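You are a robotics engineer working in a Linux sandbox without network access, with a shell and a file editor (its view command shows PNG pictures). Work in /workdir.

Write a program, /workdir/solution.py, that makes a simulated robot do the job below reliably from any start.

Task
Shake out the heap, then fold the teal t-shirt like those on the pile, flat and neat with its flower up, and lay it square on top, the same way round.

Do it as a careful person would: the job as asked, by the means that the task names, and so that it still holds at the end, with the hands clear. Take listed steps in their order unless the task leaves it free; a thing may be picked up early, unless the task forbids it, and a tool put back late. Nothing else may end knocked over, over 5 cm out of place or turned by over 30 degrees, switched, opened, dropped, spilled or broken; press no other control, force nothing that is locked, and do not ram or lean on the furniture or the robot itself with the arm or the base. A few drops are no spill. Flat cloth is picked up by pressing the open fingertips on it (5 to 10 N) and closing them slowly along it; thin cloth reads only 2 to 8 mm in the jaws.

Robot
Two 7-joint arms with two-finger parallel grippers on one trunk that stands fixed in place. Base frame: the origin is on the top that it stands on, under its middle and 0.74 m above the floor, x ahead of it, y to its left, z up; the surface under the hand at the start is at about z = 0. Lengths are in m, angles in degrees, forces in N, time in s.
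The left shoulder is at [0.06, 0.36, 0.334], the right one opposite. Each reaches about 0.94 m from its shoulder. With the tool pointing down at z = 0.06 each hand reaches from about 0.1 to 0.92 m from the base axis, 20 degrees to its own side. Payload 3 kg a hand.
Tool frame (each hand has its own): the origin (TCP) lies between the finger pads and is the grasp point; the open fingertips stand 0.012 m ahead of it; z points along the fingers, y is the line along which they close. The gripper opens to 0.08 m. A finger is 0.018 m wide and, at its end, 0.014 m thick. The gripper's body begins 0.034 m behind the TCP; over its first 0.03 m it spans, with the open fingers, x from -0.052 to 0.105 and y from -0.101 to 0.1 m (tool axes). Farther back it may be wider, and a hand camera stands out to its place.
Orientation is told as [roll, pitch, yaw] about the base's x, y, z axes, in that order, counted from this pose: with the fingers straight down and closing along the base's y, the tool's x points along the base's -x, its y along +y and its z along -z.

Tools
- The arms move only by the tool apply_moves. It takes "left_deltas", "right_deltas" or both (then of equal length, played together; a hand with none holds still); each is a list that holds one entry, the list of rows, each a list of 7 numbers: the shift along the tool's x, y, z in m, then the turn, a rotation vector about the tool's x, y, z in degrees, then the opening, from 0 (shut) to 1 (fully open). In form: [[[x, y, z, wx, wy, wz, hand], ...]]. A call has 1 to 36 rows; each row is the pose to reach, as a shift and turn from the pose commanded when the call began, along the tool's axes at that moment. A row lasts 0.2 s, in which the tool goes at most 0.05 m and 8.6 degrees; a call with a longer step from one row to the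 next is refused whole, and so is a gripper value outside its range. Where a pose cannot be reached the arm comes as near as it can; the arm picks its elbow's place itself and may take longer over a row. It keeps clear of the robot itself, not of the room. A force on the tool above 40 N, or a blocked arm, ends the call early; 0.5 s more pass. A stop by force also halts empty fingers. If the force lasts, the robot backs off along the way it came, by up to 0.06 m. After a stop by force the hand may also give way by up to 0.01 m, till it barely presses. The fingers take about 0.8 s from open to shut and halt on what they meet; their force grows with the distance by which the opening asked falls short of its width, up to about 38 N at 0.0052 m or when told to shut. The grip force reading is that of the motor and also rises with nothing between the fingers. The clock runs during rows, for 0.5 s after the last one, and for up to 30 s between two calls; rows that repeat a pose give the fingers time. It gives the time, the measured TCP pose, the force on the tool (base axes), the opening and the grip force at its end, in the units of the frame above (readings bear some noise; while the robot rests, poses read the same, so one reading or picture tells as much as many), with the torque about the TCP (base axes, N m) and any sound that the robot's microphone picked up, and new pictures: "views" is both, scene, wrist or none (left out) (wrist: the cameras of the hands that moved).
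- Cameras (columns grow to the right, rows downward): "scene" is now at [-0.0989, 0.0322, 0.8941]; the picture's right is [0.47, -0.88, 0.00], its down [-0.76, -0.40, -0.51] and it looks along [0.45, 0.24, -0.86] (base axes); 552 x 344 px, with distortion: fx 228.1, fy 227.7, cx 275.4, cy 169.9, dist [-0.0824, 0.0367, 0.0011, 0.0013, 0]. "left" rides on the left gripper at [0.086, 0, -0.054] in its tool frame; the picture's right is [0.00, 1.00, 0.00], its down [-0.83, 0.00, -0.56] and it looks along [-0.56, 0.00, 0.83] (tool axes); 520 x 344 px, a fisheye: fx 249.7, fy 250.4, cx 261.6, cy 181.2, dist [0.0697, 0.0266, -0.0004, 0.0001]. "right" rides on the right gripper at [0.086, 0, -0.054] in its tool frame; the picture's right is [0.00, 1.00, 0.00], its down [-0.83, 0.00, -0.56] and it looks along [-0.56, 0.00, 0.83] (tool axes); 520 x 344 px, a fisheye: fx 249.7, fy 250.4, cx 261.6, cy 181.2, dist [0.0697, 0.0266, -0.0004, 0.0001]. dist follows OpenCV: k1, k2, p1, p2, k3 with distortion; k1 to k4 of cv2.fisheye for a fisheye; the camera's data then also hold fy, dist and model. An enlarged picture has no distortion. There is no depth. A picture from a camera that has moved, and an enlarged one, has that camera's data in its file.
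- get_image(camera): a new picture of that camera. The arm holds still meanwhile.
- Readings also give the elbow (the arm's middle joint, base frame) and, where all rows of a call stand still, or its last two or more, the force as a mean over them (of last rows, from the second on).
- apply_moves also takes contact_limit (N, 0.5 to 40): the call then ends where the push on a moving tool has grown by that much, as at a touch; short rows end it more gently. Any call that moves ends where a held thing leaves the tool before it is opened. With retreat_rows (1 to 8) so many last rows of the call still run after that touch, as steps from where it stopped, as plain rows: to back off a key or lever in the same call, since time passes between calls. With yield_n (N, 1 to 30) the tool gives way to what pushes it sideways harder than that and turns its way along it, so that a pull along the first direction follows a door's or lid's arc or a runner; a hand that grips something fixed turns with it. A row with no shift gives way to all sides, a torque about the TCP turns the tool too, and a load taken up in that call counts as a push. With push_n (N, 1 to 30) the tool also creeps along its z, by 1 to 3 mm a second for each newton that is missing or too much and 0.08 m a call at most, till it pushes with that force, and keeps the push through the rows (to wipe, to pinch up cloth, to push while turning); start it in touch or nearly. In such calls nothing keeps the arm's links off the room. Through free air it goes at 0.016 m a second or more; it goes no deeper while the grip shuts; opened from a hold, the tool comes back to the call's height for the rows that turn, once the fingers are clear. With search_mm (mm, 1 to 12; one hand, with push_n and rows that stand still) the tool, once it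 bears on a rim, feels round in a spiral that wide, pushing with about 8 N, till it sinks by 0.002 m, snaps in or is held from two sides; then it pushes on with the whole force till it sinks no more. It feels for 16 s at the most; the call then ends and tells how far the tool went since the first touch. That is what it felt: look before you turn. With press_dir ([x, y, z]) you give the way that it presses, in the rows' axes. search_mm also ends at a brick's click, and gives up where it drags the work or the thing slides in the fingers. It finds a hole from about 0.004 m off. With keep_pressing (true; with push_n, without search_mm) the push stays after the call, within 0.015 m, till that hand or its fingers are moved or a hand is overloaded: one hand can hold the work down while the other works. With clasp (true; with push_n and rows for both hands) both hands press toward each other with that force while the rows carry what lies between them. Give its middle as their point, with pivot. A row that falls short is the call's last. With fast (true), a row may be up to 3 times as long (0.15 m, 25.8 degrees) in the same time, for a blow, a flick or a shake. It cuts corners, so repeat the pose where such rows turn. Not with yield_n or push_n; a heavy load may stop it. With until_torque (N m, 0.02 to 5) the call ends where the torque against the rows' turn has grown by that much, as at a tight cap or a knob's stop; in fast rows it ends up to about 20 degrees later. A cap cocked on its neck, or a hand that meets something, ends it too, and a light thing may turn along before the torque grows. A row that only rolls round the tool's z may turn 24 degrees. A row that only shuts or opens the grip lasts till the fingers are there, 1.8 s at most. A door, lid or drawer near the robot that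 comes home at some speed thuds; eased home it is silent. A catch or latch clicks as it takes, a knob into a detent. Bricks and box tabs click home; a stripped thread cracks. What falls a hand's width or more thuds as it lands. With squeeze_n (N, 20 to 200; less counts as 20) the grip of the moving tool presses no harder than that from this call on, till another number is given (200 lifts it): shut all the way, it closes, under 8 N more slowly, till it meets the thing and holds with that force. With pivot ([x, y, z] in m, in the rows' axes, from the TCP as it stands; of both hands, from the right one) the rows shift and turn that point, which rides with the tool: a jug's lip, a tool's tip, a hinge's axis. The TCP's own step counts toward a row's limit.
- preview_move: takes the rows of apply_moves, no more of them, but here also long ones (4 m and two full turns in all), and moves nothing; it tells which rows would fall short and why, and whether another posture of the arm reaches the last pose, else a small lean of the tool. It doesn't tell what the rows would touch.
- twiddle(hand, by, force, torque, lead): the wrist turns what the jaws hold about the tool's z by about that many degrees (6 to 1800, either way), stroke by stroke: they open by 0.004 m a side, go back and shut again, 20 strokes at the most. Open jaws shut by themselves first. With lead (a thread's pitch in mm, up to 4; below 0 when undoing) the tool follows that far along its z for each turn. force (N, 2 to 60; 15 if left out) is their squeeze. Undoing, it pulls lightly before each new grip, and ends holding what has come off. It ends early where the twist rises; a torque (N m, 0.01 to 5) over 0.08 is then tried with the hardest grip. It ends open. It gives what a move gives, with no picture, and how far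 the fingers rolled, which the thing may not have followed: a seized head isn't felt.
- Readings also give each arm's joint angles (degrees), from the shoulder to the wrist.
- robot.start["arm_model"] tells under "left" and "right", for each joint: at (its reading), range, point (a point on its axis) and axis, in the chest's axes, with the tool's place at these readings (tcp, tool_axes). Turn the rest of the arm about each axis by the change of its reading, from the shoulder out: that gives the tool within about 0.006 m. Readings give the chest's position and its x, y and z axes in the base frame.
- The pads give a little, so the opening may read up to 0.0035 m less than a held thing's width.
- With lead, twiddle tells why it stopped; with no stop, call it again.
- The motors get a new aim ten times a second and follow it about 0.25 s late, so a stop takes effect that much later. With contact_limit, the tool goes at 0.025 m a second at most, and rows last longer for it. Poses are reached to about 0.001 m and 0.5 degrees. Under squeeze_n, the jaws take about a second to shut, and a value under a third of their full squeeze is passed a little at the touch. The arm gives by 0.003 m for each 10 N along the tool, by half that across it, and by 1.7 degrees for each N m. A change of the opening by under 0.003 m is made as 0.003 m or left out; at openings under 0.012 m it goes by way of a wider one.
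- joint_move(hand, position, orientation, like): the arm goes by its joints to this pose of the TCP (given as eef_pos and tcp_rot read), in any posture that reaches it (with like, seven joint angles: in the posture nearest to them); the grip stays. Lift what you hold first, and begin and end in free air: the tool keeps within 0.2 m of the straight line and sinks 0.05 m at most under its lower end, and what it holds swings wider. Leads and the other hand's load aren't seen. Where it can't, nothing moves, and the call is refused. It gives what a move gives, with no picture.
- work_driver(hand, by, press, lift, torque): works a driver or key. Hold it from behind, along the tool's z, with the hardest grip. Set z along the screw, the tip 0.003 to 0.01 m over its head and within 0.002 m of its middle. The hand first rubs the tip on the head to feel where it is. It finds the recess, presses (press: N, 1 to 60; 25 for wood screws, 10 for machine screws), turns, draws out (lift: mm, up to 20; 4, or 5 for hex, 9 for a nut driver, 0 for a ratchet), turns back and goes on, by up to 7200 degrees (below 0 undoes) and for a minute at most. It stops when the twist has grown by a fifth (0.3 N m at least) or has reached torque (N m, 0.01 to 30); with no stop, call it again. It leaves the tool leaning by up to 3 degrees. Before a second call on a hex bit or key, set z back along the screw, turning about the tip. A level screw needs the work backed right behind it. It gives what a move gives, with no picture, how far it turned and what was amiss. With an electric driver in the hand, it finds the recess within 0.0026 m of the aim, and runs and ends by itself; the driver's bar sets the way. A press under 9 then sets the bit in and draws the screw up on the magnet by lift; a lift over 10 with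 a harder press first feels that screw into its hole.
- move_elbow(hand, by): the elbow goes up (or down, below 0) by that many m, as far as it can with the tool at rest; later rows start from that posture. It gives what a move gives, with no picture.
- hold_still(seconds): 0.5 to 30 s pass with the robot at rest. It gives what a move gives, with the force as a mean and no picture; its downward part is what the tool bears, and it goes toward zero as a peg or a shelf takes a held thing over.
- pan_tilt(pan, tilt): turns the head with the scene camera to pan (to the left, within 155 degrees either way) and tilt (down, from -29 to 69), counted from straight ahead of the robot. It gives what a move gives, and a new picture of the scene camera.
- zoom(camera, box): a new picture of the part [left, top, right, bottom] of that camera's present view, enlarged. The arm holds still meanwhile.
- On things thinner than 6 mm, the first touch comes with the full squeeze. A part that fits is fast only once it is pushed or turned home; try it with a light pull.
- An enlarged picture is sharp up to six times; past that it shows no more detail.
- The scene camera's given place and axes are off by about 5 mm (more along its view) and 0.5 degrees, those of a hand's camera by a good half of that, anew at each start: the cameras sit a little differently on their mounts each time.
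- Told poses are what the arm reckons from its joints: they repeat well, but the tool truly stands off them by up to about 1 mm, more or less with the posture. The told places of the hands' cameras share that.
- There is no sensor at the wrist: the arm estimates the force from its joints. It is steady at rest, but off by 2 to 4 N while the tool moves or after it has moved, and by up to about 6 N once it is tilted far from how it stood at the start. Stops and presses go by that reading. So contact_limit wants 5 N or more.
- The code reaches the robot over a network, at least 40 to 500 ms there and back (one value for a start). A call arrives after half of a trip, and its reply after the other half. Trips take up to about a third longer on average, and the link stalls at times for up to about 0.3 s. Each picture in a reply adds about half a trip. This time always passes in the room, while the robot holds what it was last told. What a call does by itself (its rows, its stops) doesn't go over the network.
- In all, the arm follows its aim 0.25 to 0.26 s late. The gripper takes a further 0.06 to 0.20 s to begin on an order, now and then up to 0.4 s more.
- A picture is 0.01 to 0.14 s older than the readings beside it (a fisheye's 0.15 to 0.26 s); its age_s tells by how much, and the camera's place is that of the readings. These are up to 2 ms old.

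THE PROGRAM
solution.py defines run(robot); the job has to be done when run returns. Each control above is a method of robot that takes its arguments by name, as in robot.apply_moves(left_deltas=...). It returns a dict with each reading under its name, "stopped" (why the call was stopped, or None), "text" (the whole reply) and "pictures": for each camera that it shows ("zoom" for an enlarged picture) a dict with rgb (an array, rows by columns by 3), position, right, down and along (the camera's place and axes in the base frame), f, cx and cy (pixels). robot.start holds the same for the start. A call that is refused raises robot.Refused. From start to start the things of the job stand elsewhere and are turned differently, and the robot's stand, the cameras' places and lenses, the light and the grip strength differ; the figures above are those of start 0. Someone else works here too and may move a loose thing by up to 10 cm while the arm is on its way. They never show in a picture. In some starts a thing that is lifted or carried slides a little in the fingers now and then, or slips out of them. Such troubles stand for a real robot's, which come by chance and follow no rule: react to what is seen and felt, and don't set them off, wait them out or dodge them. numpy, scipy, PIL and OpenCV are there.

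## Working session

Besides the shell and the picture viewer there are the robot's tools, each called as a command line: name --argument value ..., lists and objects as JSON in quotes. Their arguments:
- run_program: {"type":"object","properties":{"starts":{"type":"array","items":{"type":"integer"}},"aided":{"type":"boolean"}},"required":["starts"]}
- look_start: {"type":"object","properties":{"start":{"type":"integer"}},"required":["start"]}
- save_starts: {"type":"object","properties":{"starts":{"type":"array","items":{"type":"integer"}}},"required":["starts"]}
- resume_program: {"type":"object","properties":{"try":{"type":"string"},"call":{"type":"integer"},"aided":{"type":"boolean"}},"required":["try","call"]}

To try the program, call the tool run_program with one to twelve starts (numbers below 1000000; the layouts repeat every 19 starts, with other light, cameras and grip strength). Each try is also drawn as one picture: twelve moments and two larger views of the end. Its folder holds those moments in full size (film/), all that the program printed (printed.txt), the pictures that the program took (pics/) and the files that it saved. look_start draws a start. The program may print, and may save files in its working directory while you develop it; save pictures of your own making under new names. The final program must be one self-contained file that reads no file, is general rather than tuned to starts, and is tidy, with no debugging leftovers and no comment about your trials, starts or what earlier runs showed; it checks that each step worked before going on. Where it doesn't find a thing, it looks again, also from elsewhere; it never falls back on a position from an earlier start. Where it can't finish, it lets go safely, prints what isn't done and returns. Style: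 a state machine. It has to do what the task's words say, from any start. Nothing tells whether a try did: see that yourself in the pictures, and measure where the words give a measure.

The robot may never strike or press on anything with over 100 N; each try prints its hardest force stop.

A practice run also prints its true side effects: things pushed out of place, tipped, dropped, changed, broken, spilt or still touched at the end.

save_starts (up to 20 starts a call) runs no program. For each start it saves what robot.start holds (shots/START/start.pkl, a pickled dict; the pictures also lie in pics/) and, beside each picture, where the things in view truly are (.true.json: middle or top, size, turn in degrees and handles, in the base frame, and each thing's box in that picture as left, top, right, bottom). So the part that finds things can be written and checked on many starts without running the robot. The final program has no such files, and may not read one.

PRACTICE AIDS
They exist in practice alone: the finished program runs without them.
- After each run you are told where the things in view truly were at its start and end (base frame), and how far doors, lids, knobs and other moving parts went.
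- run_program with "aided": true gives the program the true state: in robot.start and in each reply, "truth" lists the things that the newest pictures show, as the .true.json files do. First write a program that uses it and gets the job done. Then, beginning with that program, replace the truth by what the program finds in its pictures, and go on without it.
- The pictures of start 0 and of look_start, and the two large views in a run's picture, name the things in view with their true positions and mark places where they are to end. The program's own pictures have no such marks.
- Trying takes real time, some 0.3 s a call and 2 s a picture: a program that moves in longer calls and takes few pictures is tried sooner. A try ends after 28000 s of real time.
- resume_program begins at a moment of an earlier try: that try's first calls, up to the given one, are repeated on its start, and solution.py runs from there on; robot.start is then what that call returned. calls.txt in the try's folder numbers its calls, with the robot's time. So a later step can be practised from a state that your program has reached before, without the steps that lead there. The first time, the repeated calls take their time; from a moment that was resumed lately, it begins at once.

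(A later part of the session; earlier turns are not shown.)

```bash
cd /workdir && ls && wc -l src/*.py && ls dev && cat src/p1.py
```

```text
dev
log.txt
pics
runs
shots
solution.py
src
src_v1
src_v2
src_v3
start0
tools_summ.py
  439 src/p1.py
  326 src/p2.py
  758 src/p3.py
 1523 total
all.sh
balls.py
base.py
build.py
cam.py
core.py
e1.py
e2.py
e3.py
e4.py
e5.py
e6.py
e7.py
e8.py
e9.py
h1.py
hook.py
hook2.py
hull.py
k1.py
k2.py
k3.py
k4.py
k5.py
k6.py
kb.py
kin.py
last.sh
lg.sh
mock.py
model.py
mont.py
r1.py
r2.py
r3.py
r4.py
r5.py
rb.py
s8.py
s8p.py
show.sh
stop.py
t_arm.py
t_hem.py
t_mask.py
t_table.py
tops.py
tv.py
tw.py
tw2.py
w1.py
x.py
"""Shakes out a heaped t-shirt, folds it like those on the pile and lays it on top of them.

The heap is lifted and passed from hand to hand by its lowest tip until it hangs by two corners.
It is then spread by those, by its sleeves and by its hem, so that it lies flat and face down with
its collar toward the robot. Both sides are folded in, the collar end is folded over the hem, and
the packet is drawn onto the pile by a corner. Lengths are in m, angles in degrees.
"""

import itertools
import math
from dataclasses import dataclass

import cv2
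import numpy as np
from scipy.spatial.distance import cdist
from scipy.spatial.transform import Rotation

HANDS = ("left", "right")
SIDE = {"left": 1.0, "right": -1.0}
OTHER = {"left": "right", "right": "left"}
AHEAD, ACROSS, UP = np.eye(3)
TOOL_DOWN = np.diag([-1.0, 1.0, -1.0])
JAW = 0.08
FINGERTIP = 0.012
HAND_CAMERA = np.array([0.086, 0.0, -0.054])


class Trouble(Exception):
    """A step did not work out."""


# ---------------------------------------------------------------- geometry

def unit(v):
    v = np.asarray(v, float)
    return v / (np.linalg.norm(v) + 1e-12)


def heading(deg):
    return np.array([math.cos(math.radians(deg)), math.sin(math.radians(deg))])


def angle_of(v):
    return math.degrees(math.atan2(v[1], v[0]))


def wrap(deg):
    return (deg + 180.0) % 360.0 - 180.0


def left_of(v):
    return np.array([-v[1], v[0]])


def at(xy, z):
    return np.array([xy[0], xy[1], z], float)


def turn(axis, deg):
    return Rotation.from_rotvec(unit(axis) * math.radians(deg)).as_matrix()


def turned(v, deg):
    return v * math.cos(math.radians(deg)) + left_of(v) * math.sin(math.radians(deg))


def blend(a, b, share):
    return a @ Rotation.from_rotvec(share * Rotation.from_matrix(a.T @ b).as_rotvec()).as_matrix()


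def down(yaw=0.0, tilt=0.0):
    """Fingers down, closing across the heading yaw; a tilt points them toward the camera's side."""
    return turn(UP, yaw) @ TOOL_DOWN @ turn(ACROSS, tilt)


def leaning(yaw, lean):
    """Fingers down, the wrist leaning over by the level vector lean."""
    return turn(at(left_of(lean), 0.0), np.linalg.norm(lean)) @ down(yaw)


def level(azimuth, rise):
    """Fingers about level and side by side, the camera on top."""
    z = at(heading(azimuth) * math.cos(math.radians(rise)), math.sin(math.radians(rise)))
    y = unit(np.cross(z, UP))
    return np.column_stack([np.cross(y, z), y, z])


def yaw_of(axes):
    return wrap(angle_of(axes[:, 1]) - 90.0)


def tip_height(axes, opening=0.0):
    """How high the grasp point stands when the fingertips touch."""
    return -FINGERTIP * axes[2, 2] + 0.009 * abs(axes[2, 0]) + (0.01 + opening / 2) * abs(axes[2, 1])


@dataclass
class Frame:
    """A place and a direction on the table, with a length along it and a width across."""

    origin: np.ndarray
    along: np.ndarray
    length: float = 0.0
    width: float = 0.0

    def point(self, u, v=0.0):
        return self.origin + u * self.along + v * left_of(self.along)

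    def middle(self):
        return self.point(self.length / 2)

    def moved(self, pivot, to, spin):
        """The rectangle once its point pivot has gone to a place and it has turned about that."""
        return Frame(to + turned(self.origin - pivot, spin), turned(self.along, spin), self.length, self.width)

    def local(self, points):
        d = np.asarray(points)[..., :2] - self.origin
        return d @ self.along, d @ left_of(self.along)

    def corners(self, margin=0.0):
        half = self.width / 2 + margin
        ends = -margin, self.length + margin
        return np.array([self.point(ends[i], s * half) for i, s in ((0, 1), (0, -1), (1, -1), (1, 1))])

    def outside(self, points):
        """How far the points lie outside the rectangle."""
        u, v = self.local(points)
        return np.hypot(np.maximum(np.abs(u - self.length / 2) - self.length / 2, 0),
                        np.maximum(np.abs(v) - self.width / 2, 0))


# ---------------------------------------------------------------- cameras

def project(pic, points):
    d = np.asarray(points, float) - pic["position"]
    x, y, z = d @ pic["right"], d @ pic["down"], d @ pic["along"]
    k = pic.get("dist")
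    if pic.get("model") == "fisheye":
        r = np.hypot(x, y) + 1e-12
        a = np.arctan2(r, z)
        a2 = np.minimum(a * a, 3.0)
        s = a * (1 + a2 * (k[0] + a2 * (k[1] + a2 * (k[2] + a2 * k[3])))) / r
        u, v = x * s, y * s
    else:
        z = np.maximum(z, 1e-3)
        u, v = x / z, y / z
        if k is not None:
            r2 = np.minimum(u * u + v * v, 2.5)
            s = 1 + r2 * (k[0] + r2 * (k[1] + r2 * k[4]))
            u, v = (u * s + 2 * k[2] * u * v + k[3] * (r2 + 2 * u * u),
                    v * s + k[2] * (r2 + 2 * v * v) + 2 * k[3] * u * v)
    return np.stack([pic["f"] * u + pic["cx"], pic.get("fy", pic["f"]) * v + pic["cy"]], -1)


def rays(pic, pixels):
    pixels = np.asarray(pixels, float).reshape(-1, 1, 2)
    lens = np.array([[pic["f"], 0, pic["cx"]], [0, pic.get("fy", pic["f"]), pic["cy"]], [0, 0, 1.0]])
    k = None if pic.get("dist") is None else np.asarray(pic["dist"], float)
    undo = cv2.fisheye.undistortPoints if pic.get("model") == "fisheye" else cv2.undistortPoints
    n = undo(pixels, lens, k).reshape(-1, 2)
    d = n[:, :1] * pic["right"] + n[:, 1:] * pic["down"] + pic["along"]
    return d / np.linalg.norm(d, axis=1, keepdims=True)


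def on_plane(pic, pixels, point, normal=UP):
    d = rays(pic, pixels)
    return pic["position"] + d * (((point - pic["position"]) @ normal) / (d @ normal))[:, None]


def crossing(origins, directions):
    """The point nearest to some rays, and by how much the worst of them misses it."""
    across = [np.eye(3) - np.outer(d, d) for d in directions]
    p = np.linalg.solve(sum(across) + 1e-9 * np.eye(3), sum(a @ o for a, o in zip(across, origins)))
    return p, max(np.linalg.norm(a @ (p - o)) for a, o in zip(across, origins))


def sample(image, pixels):
    u, v = np.rint(pixels[..., 0]).astype(int), np.rint(pixels[..., 1]).astype(int)
    inside = (u >= 0) & (v >= 0) & (u < image.shape[1]) & (v < image.shape[0])
    return np.where(inside, image[v.clip(0, image.shape[0] - 1), u.clip(0, image.shape[1] - 1)], 0)


def disc(radius):
    return cv2.getStructuringElement(cv2.MORPH_ELLIPSE, (2 * radius + 1,) * 2)


def teal(rgb):
    r, g, b = cv2.split(cv2.GaussianBlur(rgb.astype(np.float32), (0, 0), 0.8))
    cyan = np.minimum(g, b)
    mask = (r < 0.72 * g - 2) & (r < 0.78 * b - 2) & (b < 1.5 * g) & (g < 1.5 * b)
    mask |= (cyan > 240) & (r < cyan - 30)
    return cv2.morphologyEx(mask.astype(np.uint8), cv2.MORPH_OPEN, np.ones((2, 2), np.uint8))


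def outlines(mask):
    mask = cv2.morphologyEx(mask, cv2.MORPH_CLOSE, disc(2))
    found, _ = cv2.findContours(mask, cv2.RETR_EXTERNAL, cv2.CHAIN_APPROX_NONE)
    return sorted((c[:, 0] for c in found), key=lambda c: -cv2.contourArea(c))


def filled(outline, shape):
    return cv2.fillPoly(np.zeros(shape[:2], np.uint8), [outline], 1)


def printed(pic, outline):
    """The pixels inside an outline that are much redder than the cloth: the flower."""
    inside = cv2.erode(filled(outline, pic["rgb"].shape), disc(3)) > 0
    red, green = (pic["rgb"][..., i].astype(np.float32) for i in (0, 1))
    if not inside.any():
        return np.zeros((0, 2))
    bright = red > max(1.7 * np.median(red[inside]), 0.6 * np.median(green[inside]))
    return np.argwhere(inside & bright & (red > 0.75 * green))[:, ::-1].astype(float)


# ---------------------------------------------------------------- the table and what lies on it

def table_edges(views):
    """The far and the left edge of the top, each None if unseen: the lines where its warm colour ends."""
    xs, ys = np.arange(0.2, 1.2, 0.005), np.arange(-0.35, 1.2, 0.005)
    grid = np.stack(np.meshgrid(xs, ys, [0.0], indexing="ij"), -1)[:, :, 0]
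    middle = np.ix_(xs < 0.55, ys < 0.3)
    drops = np.zeros((2, len(xs), len(ys)))
    for pic in views:
        colour = np.log(cv2.GaussianBlur(pic["rgb"].astype(np.float32), (0, 0), 0.8) + 4)
        pixels = project(pic, grid)
        seen = sample(np.ones(colour.shape[:2]), pixels) > 0
        warmth = sample(colour[..., 0] + colour[..., 1] - 2 * colour[..., 2], pixels)
        if seen[middle].mean() < 0.3:
            continue
        wood = np.median(warmth[middle][seen[middle]])
        for axis in (0, 1):
            before, after = (np.mean([np.roll(warmth, s * k, axis) for k in (1, 2, 3, 4)], 0) for s in (1, -1))
            valid = np.roll(seen, 4, axis) & np.roll(seen, -4, axis) & (before > wood - 0.25)
            drops[axis] = np.maximum(drops[axis], np.clip(before - after - 0.1, 0, 0.2) * valid)

    def strongest(drop, places):
        score = np.convolve(drop, [1, 2, 3, 2, 1], "same") * (places > 0.45) * (places < 1.15)
        return float(places[np.argmax(score)]) if score.max() > 0.18 else None

    far = strongest(drops[0][:, ys < 0.35].mean(1), xs)
    return far, far and strongest(drops[1][xs < far].mean(0), ys)


class Patch:
    """A piece of teal cloth that lies at about the height z, as one picture shows it."""

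    def __init__(self, pic, outline, z):
        self.pic, self.outline, self.z = pic, outline, z
        self.edge = on_plane(pic, outline, z * UP)[:, :2]
        moments = cv2.moments(self.edge.astype(np.float32))
        self.area = moments["m00"]
        self.centre = np.array([moments["m10"], moments["m01"]]) / max(self.area, 1e-9)
        self.mask = filled(outline, pic["rgb"].shape)
        self.whole = bool((outline > 1).all() and (outline < np.array(self.mask.shape[::-1]) - 2).all())
        self.flower_pixels = printed(pic, outline)
        self.flower_area = self.area * len(self.flower_pixels) / self.mask.sum()

    def flower(self):
        """The middle of the flower, if all of it shows."""
        if self.flower_area < 0.0008:
            return None
        return on_plane(self.pic, self.flower_pixels, self.z * UP)[:, :2].mean(0)

    def flowers(self):
        """The middle of each flower that shows whole, and the heading of one of its five petals."""
        points = on_plane(self.pic, self.flower_pixels, self.z * UP)[:, :2] if len(self.flower_pixels) else []
        found, share = [], self.flower_area / max(len(points), 1)
        while len(points) * share > 0.0006:
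            middle = points[np.argmax((cdist(points[::5], points) < 0.045).sum(1)) * 5]
            for _ in range(4):
                near = np.linalg.norm(points - middle, axis=1) < 0.055
                middle = points[near].mean(0)
            offsets = (points[near] - middle) @ [1, 1j]
            petals = np.sum(np.abs(offsets) ** 3 * np.exp(5j * np.angle(offsets))) / np.sum(np.abs(offsets) ** 3)
            spin = np.angle(petals, deg=True) / 5
            sizes = np.bincount(np.rint((np.angle(offsets, deg=True) - spin) / 72).astype(int) % 5, minlength=5)
            if near.sum() * share > 0.0006 and abs(petals) > 0.15 and sizes.min() > 0.55 * sizes.max():
                found.append((middle, spin))
            points = points[~near]
        return found

    def covers(self, points):
        points = np.asarray(points)
        return sample(self.mask, project(self.pic, np.insert(points, 2, self.z, axis=-1))) > 0

    def inward(self, point, reach=0.05):
        """The direction from a point of the edge into the cloth."""
        grid = np.mgrid[-1:1.01:0.1, -1:1.01:0.1].reshape(2, -1).T * reach
        grid = grid[np.hypot(*grid.T) <= reach]
        inside = grid[self.covers(point + grid)]
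        return unit(inside.mean(0) if len(inside) else self.centre - point)

    def thickest(self):
        """The point that lies farthest from the edge."""
        depth = cv2.distanceTransform(self.mask, cv2.DIST_L2, 3)
        return on_plane(self.pic, np.unravel_index(np.argmax(depth), depth.shape)[::-1], self.z * UP)[0, :2]

    def box(self, toward):
        """The smallest rectangle round the cloth, along the side nearest to the direction toward."""
        angle = cv2.minAreaRect(self.edge.astype(np.float32))[2]
        along = max((heading(angle + k) for k in (0, 90, 180, 270)), key=lambda d: d @ toward)
        u, v = self.edge @ along, self.edge @ left_of(along)
        return Frame(u.min() * along + (v.min() + v.max()) / 2 * left_of(along), along, np.ptp(u), np.ptp(v))

    def sides(self, frame, u):
        """Where the cloth ends on the right and on the left at u along the frame."""
        us, vs = frame.local(self.edge)
        near = vs[np.abs(us - u) < 0.005]
        return (near.min(), near.max()) if len(near) else (0.0, 0.0)

    def end(self, frame, v):
        """Where the cloth begins along the frame at v across it."""
        us, vs = frame.local(self.edge)
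        near = us[np.abs(vs - v) < 0.005]
        return near.min() if len(near) else np.nan

    def seam(self, frame):
        """How plainly a dark seam runs along the edge where the frame begins."""
        vs, us = np.arange(-0.1, 0.101, 0.02), np.arange(0.002, 0.027, 0.002)
        ends = np.polyfit(vs, [self.end(frame, v) for v in vs], 4)
        vs = np.arange(-0.1, 0.1, 0.004)
        points = frame.point((np.polyval(ends, vs)[:, None] + us)[..., None], vs[:, None, None])
        pixels = project(self.pic, np.insert(points, 2, self.z, axis=-1)).astype(np.float32)
        green = cv2.remap(self.pic["rgb"][..., 1].astype(np.float32), pixels[..., 0], pixels[..., 1], cv2.INTER_LINEAR)
        cuts = np.log(green + 4).reshape(5, -1, len(us)).mean(1)
        return np.median((np.minimum(cuts[:, :-4], cuts[:, 4:]) - cuts[:, 2:-2]).max(1))


def patches(pic, z, bounds, skip=None):
    """The pieces of teal cloth within the bounds, the largest first; skip is a rectangle to leave out."""
    mask = teal(pic["rgb"])
    where = np.argwhere(mask)
    if len(where):
        place = on_plane(pic, where[:, ::-1], z * UP)
        wrong = (bounds.outside(place) > 0) | ((place - pic["position"]) @ pic["along"] < 0)
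        if skip is not None:
            wrong |= skip.outside(place) < 0.02
        mask[tuple(where[wrong].T)] = 0
    found = [Patch(pic, c, z) for c in outlines(mask)[:5] if cv2.contourArea(c) > 20]
    return sorted((p for p in found if p.area > 0.001), key=lambda p: -p.area)


def as_folded(patch):
    """The frame of a folded shirt from its fold to its collar, if the patch is one with its flower up."""
    flower = patch.flower()
    if flower is None or not patch.whole:
        return None
    box = patch.box(AHEAD[:2])
    box = patch.box(box.middle() - flower)
    square = patch.area > 0.84 * box.length * box.width
    sized = 0.17 < box.length < 0.28 and 0.13 < box.width < 0.24
    return box if square and sized and abs(box.local(flower)[1]) < 0.025 else None


def as_body(patch, toward, reach):
    """The frame of a shirt from the middle of its hem, if it lies open for so far that way from the hem."""
    frame = Frame(patch.centre, unit(toward))
    steps = np.arange(0.05, reach, 0.01)
    slope = offset = 0.0
    for _ in range(4):
        frame = Frame(frame.point(0, offset), unit(frame.along + np.clip(slope, -0.3, 0.3) * left_of(frame.along)))
        hem = np.array([patch.end(frame, v) for v in np.arange(-0.1, 0.101, 0.02)])
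        if np.isnan(hem).any():
            return None
        frame.origin = frame.point(np.median(hem))
        sides = np.array([patch.sides(frame, u) for u in steps])
        slope, offset = np.polyfit(steps, sides.mean(1), 1)
    widths = sides[:, 1] - sides[:, 0]
    frame.width, frame.length = np.median(widths), frame.local(patch.edge)[0].max()
    straight = np.abs(hem - np.polyval(np.polyfit(range(len(hem)), hem, 1), range(len(hem)))).max() < 0.015
    even = 0.25 < widths.min() and widths.max() < 0.36 and np.ptp(widths) < 0.06
    return frame if straight and even and np.ptp(hem) < 0.06 else None


def open_hem(patch):
    """The frame of a shirt from its hem, whichever way that lies, if it lies open."""
    frames = [frame for way in range(0, 360, 30) if (frame := as_body(patch, heading(way), 0.16))]
    frame = max(frames, key=patch.seam, default=None)
    return frame if frame and patch.seam(frame) > 0.018 else None


# ---------------------------------------------------------------- hanging cloth

def hanging_outline(pic, grip):
    """The outline of the teal patch that lies most along the plumb line under the grip."""
    plumb = project(pic, grip - np.linspace(0.03, 0.4, 38)[:, None] * UP)
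    best, most = None, 0
    for c in outlines(teal(pic["rgb"]))[:4]:
        if cv2.contourArea(c) > 400:
            score = sample(cv2.dilate(filled(c, pic["rgb"].shape), disc(12)), plumb).sum()
            if score > most:
                best, most = c, score
    return best


def flower_shows(pic, grip):
    """Whether a shirt that hangs by its hem turns its flower to the camera."""
    outline = hanging_outline(pic, grip)
    pixels = [] if outline is None else printed(pic, outline)
    if len(pixels) == 0:
        return False
    off = on_plane(pic, pixels, grip, AHEAD) - (grip - 0.27 * UP)
    return ((np.abs(off[:, 1]) < 0.07) & (np.abs(off[:, 2]) < 0.12)).sum() > 0.01 * cv2.contourArea(outline)


def low_tips(pic, outline, grip):
    """Rays to the downward tips of a hanging outline, the lowest first."""
    z = on_plane(pic, outline, grip, unit((grip - pic["position"]) * [1, 1, 0]))[:, 2]
    around = np.min([np.roll(z, k) for k in range(-18, 19)], axis=0)
    tips = [i for i in np.argsort(z) if z[i] <= around[i] and z[i] < z.min() + 0.06]
    return [rays(pic, outline[(np.abs(outline - outline[i]).max(1) < 12) & (z < z[i] + 0.002)].mean(0))[0]
            for i in tips[:4]]


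def lowest_tip(scene, a, b, grip):
    """The middle of the cloth just over the lowest tip that hangs from the grip, from two hand views."""
    edges = [hanging_outline(p, grip) for p in (scene, a, b)]
    if any(e is None for e in edges):
        return None
    masks = [filled(e, p["rgb"].shape) for e, p in zip(edges, (scene, a, b))]
    loose = cv2.dilate(masks[0], disc(10))
    found = []
    for i, ray_a in enumerate(low_tips(a, edges[1], grip)):
        for j, ray_b in enumerate(low_tips(b, edges[2], grip)):
            p, gap = crossing([a["position"], b["position"]], [ray_a, ray_b])
            off = np.linalg.norm((p - grip)[:2])
            unseen = 1 - sample(loose, project(scene, p))
            if gap < 0.012 and off < 0.16:
                found.append((p[2] + 4 * gap + 0.004 * (i + j) + max(0, off - 0.1) + 0.03 * unseen, p))
    if not found:
        return None
    tip = middle = min(found, key=lambda f: f[0])[1]
    grid = np.mgrid[-0.03:0.0301:0.002, -0.03:0.0301:0.002].reshape(2, -1).T
    grid = grid[np.hypot(*grid.T) < 0.03]
    for rise in (0.008, 0.015, 0.022):
        cut = np.column_stack([middle[:2] + grid * (0.4 + 25 * rise), np.full(len(grid), tip[2] + rise)])
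        inside = (sample(masks[1], project(a, cut)) > 0) & (sample(masks[2], project(b, cut)) > 0)
        middle = cut[inside].mean(0) if inside.any() else at(middle, tip[2] + rise)
    return middle
```

```bash
cd /workdir && cat src/p2.py
```

```text
# ---------------------------------------------------------------- the arms and the room

# Balls round an upright arm: link, then ahead of its base, toward the other arm, up, and radius.
HULL = np.array([
    (0, 0, 0, 0.05, 0.09), (0, 0, 0, 0.15, 0.07), (1, 0, 0, 0.24, 0.06), (1, 0, -0.07, 0.334, 0.062),
    (2, 0, 0.07, 0.334, 0.062), (2, 0, 0, 0.45, 0.06), (2, 0, 0, 0.52, 0.06), (3, 0, 0, 0.58, 0.058),
    (3, 0.082, 0.055, 0.65, 0.058), (4, 0.082, -0.055, 0.65, 0.058), (4, 0, 0, 0.73, 0.06),
    (5, 0, 0, 0.81, 0.058), (5, 0, 0.045, 0.86, 0.05), (5, 0, 0.08, 0.91, 0.035), (5, 0, 0.09, 0.97, 0.035),
    (5, 0, 0.075, 1.034, 0.052), (6, 0, 0, 1.034, 0.05), (6, -0.088, 0, 0.995, 0.05),
    (6, -0.088, 0, 1.05, 0.05), (7, -0.088, 0, 1.11, 0.047), (7, -0.088, 0.075, 1.175, 0.031),
    (7, -0.088, -0.075, 1.175, 0.031), (7, -0.088, 0.028, 1.173, 0.033), (7, -0.088, -0.028, 1.173, 0.033),
    (7, -0.002, 0, 1.18, 0.025), (7, 0.008, 0, 1.191, 0.009)]
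    + [(7, -0.088 + x, y, 1.191, 0.009) for x in (-0.017, 0.017) for y in (-0.092, 0.092)])
LINK, RADIUS = HULL[:, 0].astype(int), HULL[:, 4]
TRUNK, WRIST = LINK <= 2, HULL[:, 3] > 0.95
MAST = np.array([(0.04, 0, 0.0, 0.045)] + [(-0.02 - 0.1 * z, 0, z, 0.035) for z in np.arange(0.05, 0.9, 0.08)])


def gap(a, radii_a, b, radii_b):
    """The least room between two sets of balls."""
    distance = np.linalg.norm(a[..., :, None, :] - b[..., None, :, :], axis=-1)
    return (distance - radii_a[:, None] - radii_b).min((-2, -1))


def crowding(room, plenty):
    """The cost of having less room than plenty; having none is out of the question."""
    return np.where(room < 0, math.inf, 600 * np.maximum(plenty - room, 0))


class Arm:
    """A kinematic model of one arm that works on many postures at once."""

    def __init__(self, start, hand):
        model = start["arm_model"][hand]
        chest, axes = np.array(start["chest position"]), np.array(start["chest axes"])
        self.zero = np.array(model["at"], float)
        self.low, self.high = np.array(model["range"], float).T
        self.points = chest + np.array(model["point"]) @ axes
        self.spins = np.array([unit(a) for a in np.array(model["axis"]) @ axes])
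        self.cross = [np.cross(np.eye(3), a) for a in self.spins]
        self.tcp, self.tool = chest + np.array(model["tcp"]) @ axes, (np.array(model["tool_axes"]) @ axes).T
        self.shoulder, self.side = self.points[0, :2], SIDE[hand]
        turns, shifts = self.links(np.zeros((1, 7)))
        upright = HULL[:, 1:4] * [1, -self.side, 1] + at(self.shoulder, 0.0)
        self.hull = np.einsum("bji,bj->bi", turns[0, LINK], upright - shifts[0, LINK])

    def links(self, q):
        angles = np.radians(q - self.zero)[..., None, None]
        turns, shifts = [np.tile(np.eye(3), (len(q), 1, 1))], [np.zeros((len(q), 3))]
        for i, k in enumerate(self.cross):
            pivot = turns[-1] @ self.points[i] + shifts[-1]
            turns.append(turns[-1] @ (np.eye(3) + np.sin(angles[:, i]) * k + (1 - np.cos(angles[:, i])) * (k @ k)))
            shifts.append(pivot - turns[-1] @ self.points[i])
        return np.stack(turns, 1), np.stack(shifts, 1)

    def tool_at(self, q):
        turns, shifts = self.links(q)
        return list(zip(turns[:, 7] @ self.tcp + shifts[:, 7], turns[:, 7] @ self.tool))

    def upright(self, place, axes):
        """The posture with the elbow on top that reaches a pose."""
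        azimuth = -self.side * angle_of(place[:2] - self.shoulder)
        return self.solve(np.array([[azimuth, -25.0, 0.0, 140.0, 0.0, 65.0, azimuth]]), place[None], axes[None], 20)[0][0]

    def balls(self, q):
        turns, shifts = self.links(q)
        return np.einsum("nbij,bj->nbi", turns[:, LINK], self.hull) + shifts[:, LINK]

    def solve(self, q, places, axes, rounds=5):
        """The postures nearest to q that reach the poses, and by how much they fall short."""
        for left in range(rounds, -1, -1):
            turns, shifts = self.links(q)
            tcp = turns[:, 7] @ self.tcp + shifts[:, 7]
            twist = Rotation.from_matrix(axes @ (turns[:, 7] @ self.tool).transpose(0, 2, 1)).as_rotvec()
            error = np.hstack([places - tcp, 0.3 * twist])
            if left == 0 or np.abs(error).max() < 0.001:
                return q, np.linalg.norm(error, axis=1)
            spins = np.einsum("nkij,kj->nki", turns[:, :7], self.spins)
            pivots = np.einsum("nkij,kj->nki", turns[:, :7], self.points) + shifts[:, :7]
            jacobian = np.concatenate([np.cross(spins, tcp[:, None] - pivots), 0.3 * spins], -1)
            for _ in range(2):
                square = jacobian.transpose(0, 2, 1) @ jacobian + 1e-4 * np.eye(6)
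                step = np.degrees(jacobian @ np.linalg.solve(square, error[..., None]))[..., 0]
                jacobian[((q <= self.low + 1) & (step < 0)) | ((q >= self.high - 1) & (step > 0))] = 0
            step *= np.minimum(1, 20 / (np.abs(step).max(1, keepdims=True) + 1e-9))
            q = np.clip(q + step, self.low + 1, self.high - 1)


@dataclass
class Room:
    """What the arms have to keep off: walls at the far and the left edge, a sill, the top, the pile.

    Until they are measured, the walls are taken to stand as near as the home poses allow.
    """

    far: float = 0.6
    left: float = 0.54
    pile: Frame = None
    pile_top: float = 0.0

    def bounds(self):
        return Frame(np.array([-0.12, self.left - 0.8]), AHEAD[:2], self.far + 0.12, 1.6)

    def to_walls(self, balls):
        x, y, z = np.moveaxis(balls, -1, 0)
        sill = np.hypot(np.maximum(self.far - 0.055 - x, 0), np.maximum(np.abs(z - 0.171) - 0.016, 0))
        return (np.minimum(np.minimum(self.far - x, self.left - y), sill) - RADIUS).min(-1)

    def to_ground(self, balls):
        room = balls[..., 2]
        if self.pile:
            room = np.minimum(room, np.hypot(self.pile.outside(balls), np.maximum(room - self.pile_top, 0)))
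        return (room - RADIUS)[..., ~TRUNK].min(-1)


class Rig:
    """The two arms: tracks their poses, vets ways for them and turns those into rows.

    A way is a list of (place, axes, opening) in the base frame, where None or a missing entry
    keeps the value before; the hands pass the points of their ways in step.
    """

    def __init__(self, robot):
        self.robot = robot
        self.now = robot.start
        self.room = Room()
        self.arms = {h: Arm(robot.start, h) for h in HANDS}
        self.pose = {h: self.measured(h) for h in HANDS}
        self.grip = {h: 1.0 if self.width(h) > 0.015 else 0.0 for h in HANDS}

    def measured(self, hand):
        rotation = Rotation.from_euler("xyz", self.now[hand + "_tcp_rot"], degrees=True).as_matrix()
        return np.array(self.now[hand + "_eef_pos"], float), rotation @ TOOL_DOWN

    def place(self, hand):
        return self.pose[hand][0].copy()

    def axes(self, hand):
        return self.pose[hand][1]

    def joints(self, hand):
        return np.array(self.now[hand + "_joint angles"], float)

    def width(self, hand):
        return self.now[hand + "_gripper_width"]

    def holds(self, hand):
        return self.grip[hand] == 0.0 and self.width(hand) > 0.0008

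    def call(self, tool, **options):
        try:
            reply = getattr(self.robot, tool)(**options)
        except self.robot.Refused as refusal:
            raise Trouble(f"{tool} was refused ({refusal})") from refusal
        if "left_eef_pos" in reply:
            self.now = reply
        return reply

    def picture(self, camera):
        return self.call("get_image", camera=camera)["pictures"][camera]

    def head_view(self, pan, tilt):
        return self.call("pan_tilt", pan=float(pan), tilt=float(tilt))["pictures"]["scene"]

    def close_view(self):
        return self.call("zoom", camera="scene", box=[76, 0, 476, 280])["pictures"]["zoom"]

    def knots(self, hand, way, count):
        knots = [(*self.pose[hand], self.grip[hand])]
        for point in list(way) + [()] * (count - len(way)):
            knots.append(tuple(o if n is None else n for o, n in zip(knots[-1], (*point, None, None, None))))
        return knots

    def rehearse(self, offers):
        """For each hand and each of its ways: the hull along it, the room that it has, and its strain."""
        count = max(len(way) for ways in offers.values() for way in ways)
        tracks, steps = {}, np.ones(count)
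        for hand in HANDS:
            knots = [self.knots(hand, way, count) for way in offers.get(hand, [[]])]
            places, axes = (np.array([[k[i] for k in way] for way in knots], float) for i in (0, 1))
            spins = Rotation.from_matrix((axes[:, :-1].swapaxes(2, 3) @ axes[:, 1:]).reshape(-1, 3, 3))
            spins = spins.as_rotvec().reshape(len(knots), count, 3)
            tracks[hand] = places, axes, spins
            steps = np.max([steps, np.linalg.norm(np.diff(places, axis=1), axis=2).max(0) / 0.06,
                            np.linalg.norm(spins, axis=2).max(0) / 0.35], 0)
        results = {}
        for hand, (places, axes, spins) in tracks.items():
            arm, q = self.arms[hand], np.tile(self.joints(hand), (len(places), 1))
            postures, misses = [q], []
            for i, n in enumerate(np.ceil(steps).astype(int)):
                for s in np.arange(1, n + 1) / n:
                    q, miss = arm.solve(q, (1 - s) * places[:, i] + s * places[:, i + 1],
                                        axes[:, i] @ Rotation.from_rotvec(s * spins[:, i]).as_matrix())
                    postures.append(q)
                    misses.append(miss)
            q = np.stack(postures, 1)
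            balls = arm.balls(q.reshape(-1, 7)).reshape(len(q), -1, len(HULL), 3)
            rooms = np.array([self.room.to_walls(balls) - 0.015,
                              gap(balls[:, :, WRIST], RADIUS[WRIST], balls[:, :, TRUNK], RADIUS[TRUNK]) - 0.02,
                              gap(balls[:, :, WRIST], RADIUS[WRIST], MAST[:, :3], MAST[:, 3]) - 0.01,
                              3 * self.room.to_ground(balls) - 0.015])
            lacking = np.minimum(rooms[..., :1] - 0.002, 0)
            travel = np.minimum(q - arm.low, arm.high - q)[:, 1:].min((1, 2))
            whirl, wrist = np.abs(np.diff(q, axis=1)).max((1, 2)), q[:, 1:, 5].min(1)
            strain = (2 * np.maximum(12 - travel, 0) + 60 * (travel < 2) + np.maximum(whirl - 30, 0)
                      + 0.25 * np.maximum(15 - wrist, 0) ** 2 + crowding(0.05 - 15 * np.max(misses, 0), 0.02))
            results[hand] = balls, (rooms - lacking)[..., 1:].min((0, 2)), strain
        return results

    def choose(self, offers, most_strain=math.inf):
        """Of the (cost, way) offered for each hand, the cheapest ways that leave room; None if there are none."""
        results = self.rehearse({h: [way for _, way in o] for h, o in offers.items()})
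        picks, costs, hulls = [], [], []
        for hand, (balls, room, strain) in results.items():
            cost = np.zeros(1)
            if hand in offers:
                cost = np.array([c for c, _ in offers[hand]]) + strain + crowding(room, 0.02)
                cost[strain > most_strain] = math.inf
            picks.append([i for i in np.argsort(cost)[:120] if cost[i] < math.inf])
            costs.append(cost[picks[-1]])
            hulls.append(balls[picks[-1]])
        if not all(picks):
            return None
        left, right = hulls
        wanted = min(0.022, gap(left[0, 0], RADIUS, right[0, 0], RADIUS) - 0.004)
        costs, extra, seen = costs[0][:, None] + costs[1], 0.0, set()
        while (costs + extra).min() < math.inf:
            i, j = np.unravel_index(np.argmin(costs + extra), costs.shape)
            moment = 1 + np.argmin(gap(left[i, 1:], RADIUS, right[j, 1:], RADIUS))
            if moment in seen:
                return {h: offers[h][pick[k]][1] for h, pick, k in zip(HANDS, picks, (i, j)) if h in offers}
            seen.add(moment)
            rooms = np.array([gap(hull, RADIUS, right[:, moment], RADIUS) for hull in left[:, moment]])
            extra = np.maximum(extra, crowding(rooms - wanted, 0.033))
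        return None

    def safe(self, ways):
        results = self.rehearse({h: [way] for h, way in ways.items()})
        between = gap(results["left"][0][0], RADIUS, results["right"][0][0], RADIUS)
        return between.min() > min(0.012, between[0] - 0.006) and all(results[h][1][0] > -0.015 for h in ways)

    def rows(self, ways, speed, ease):
        """The poses along the ways, one for each row, with gentler ends for a greater ease."""
        count = max(len(way) for way in ways.values())
        knots = {h: self.knots(h, way, count) for h, way in ways.items()}
        spins = {h: [Rotation.from_matrix(a[1].T @ b[1]).as_rotvec() for a, b in zip(k, k[1:])] for h, k in knots.items()}
        times = np.cumsum([0.0] + [
            max(max(0.2, np.linalg.norm(np.subtract(k[i + 1][0], k[i][0])) / (0.2 * speed),
                    np.linalg.norm(spins[h][i]) / (0.2 * max(0.72, 2.9 * speed))) for h, k in knots.items())
            for i in range(count)])
        steps = math.ceil(times[-1])
        paths = {h: [] for h in ways}
        for t in np.cumsum(np.convolve(np.full(steps, times[-1] / steps), np.full(ease, 1 / ease))):
            i = min(int(np.searchsorted(times, t, "right")) - 1, count - 1)
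            s = min(1.0, (t - times[i]) / (times[i + 1] - times[i]))
            for h, k in knots.items():
                paths[h].append((np.add(k[i][0], s * np.subtract(k[i + 1][0], k[i][0])),
                                 k[i][1] @ Rotation.from_rotvec(s * spins[h][i]).as_matrix(), k[i + 1][2]))
        return paths

    def play(self, paths, **options):
        """Runs equally long lists of poses, one a row, and checks that the hands arrive with their loads."""
        loaded = [h for h, path in paths.items() if self.holds(h) and path[-1][2] == 0.0]
        pressed = "push_n" in options
        while all(paths.values()):
            rows = {}
            for hand, path in paths.items():
                p0, r0 = self.pose[hand]
                rows[hand + "_deltas"] = [[
                    [*map(float, r0.T @ (p - p0)), *map(float, Rotation.from_matrix(r0.T @ r).as_rotvec(degrees=True)),
                     float(opening)] for p, r, opening in path[:36]]]
            stopped = self.call("apply_moves", **rows, **options)["stopped"]
            off = np.array([[np.linalg.norm(self.measured(h)[0] - p) for p, _, _ in path[:36]] for h, path in paths.items()])
            last = off.shape[1] - 1 if pressed or off[:, -1].max() < 0.015 else int(np.argmin(off.sum(0)))
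            for (hand, path), miss in zip(paths.items(), off[:, last]):
                p, r, self.grip[hand] = path[last]
                self.pose[hand] = self.measured(hand) if stopped or pressed or miss > 0.008 else (p, r)
            if stopped:
                raise Trouble(f"a move was stopped ({stopped})")
            if off[:, last].max() > 0.03 and not pressed:
                raise Trouble("a hand did not get to its place")
            if not all(self.holds(h) for h in loaded):
                raise Trouble("the shirt slipped out of the fingers")
            paths = {h: path[last + 1:] for h, path in paths.items()}

    def move(self, ways, speed=0.245, ease=2, rest=0, **options):
        if not self.safe(ways):
            raise Trouble("there is no room for a move")
        if speed > 0.245:
            options["fast"] = True
        self.play({h: p + p[-1:] * rest for h, p in self.rows(ways, speed, ease).items()}, **options)

    def set_jaws(self, hands, opening):
        self.play({h: [(*self.pose[h], opening / JAW)] for h in hands})

    def clear_swing(self, hand, goal):
        """Whether an arm has room to go by its joints to a posture."""
        postures = np.linspace(self.joints(hand), goal, 16)
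        balls, other = self.arms[hand].balls(postures), self.arms[OTHER[hand]].balls(self.joints(OTHER[hand])[None])
        rooms = np.array([self.room.to_walls(balls) - 0.015, self.room.to_ground(balls) - 0.01,
                          gap(balls, RADIUS, other, RADIUS) - 0.025, [p[2] - 0.12 for p, _ in self.arms[hand].tool_at(postures)]])
        return bool((rooms > np.minimum(rooms[:, :1] - 0.002, 0)).all())

    def swing(self, hand, place, axes):
        """Brings an arm by its joints to the upright posture for a pose, if there is room; tells whether it is there."""
        goal = self.arms[hand].upright(place, axes)
        if np.abs(goal - self.joints(hand)).max() < 15 and np.linalg.norm(place - self.place(hand)) < 0.01:
            return True
        if not self.clear_swing(hand, goal):
            return False
        angles = Rotation.from_matrix(axes @ TOOL_DOWN).as_euler("xyz", degrees=True)
        self.call("joint_move", hand=hand, position=place.tolist(), orientation=angles.tolist(), like=goal.tolist())
        self.pose[hand] = self.measured(hand)
        return True

    def raise_elbows(self, hands, beyond=12):
        """Brings wandered elbows back to the top with the tools at rest; tells whether any was moved."""
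        raised = False
        for hand in hands:
            goal = self.arms[hand].upright(*self.pose[hand])
            if np.abs(goal - self.joints(hand)).max() > beyond and self.clear_swing(hand, goal):
                self.call("move_elbow", hand=hand, by=0.3)
                raised = True
        return raised
```

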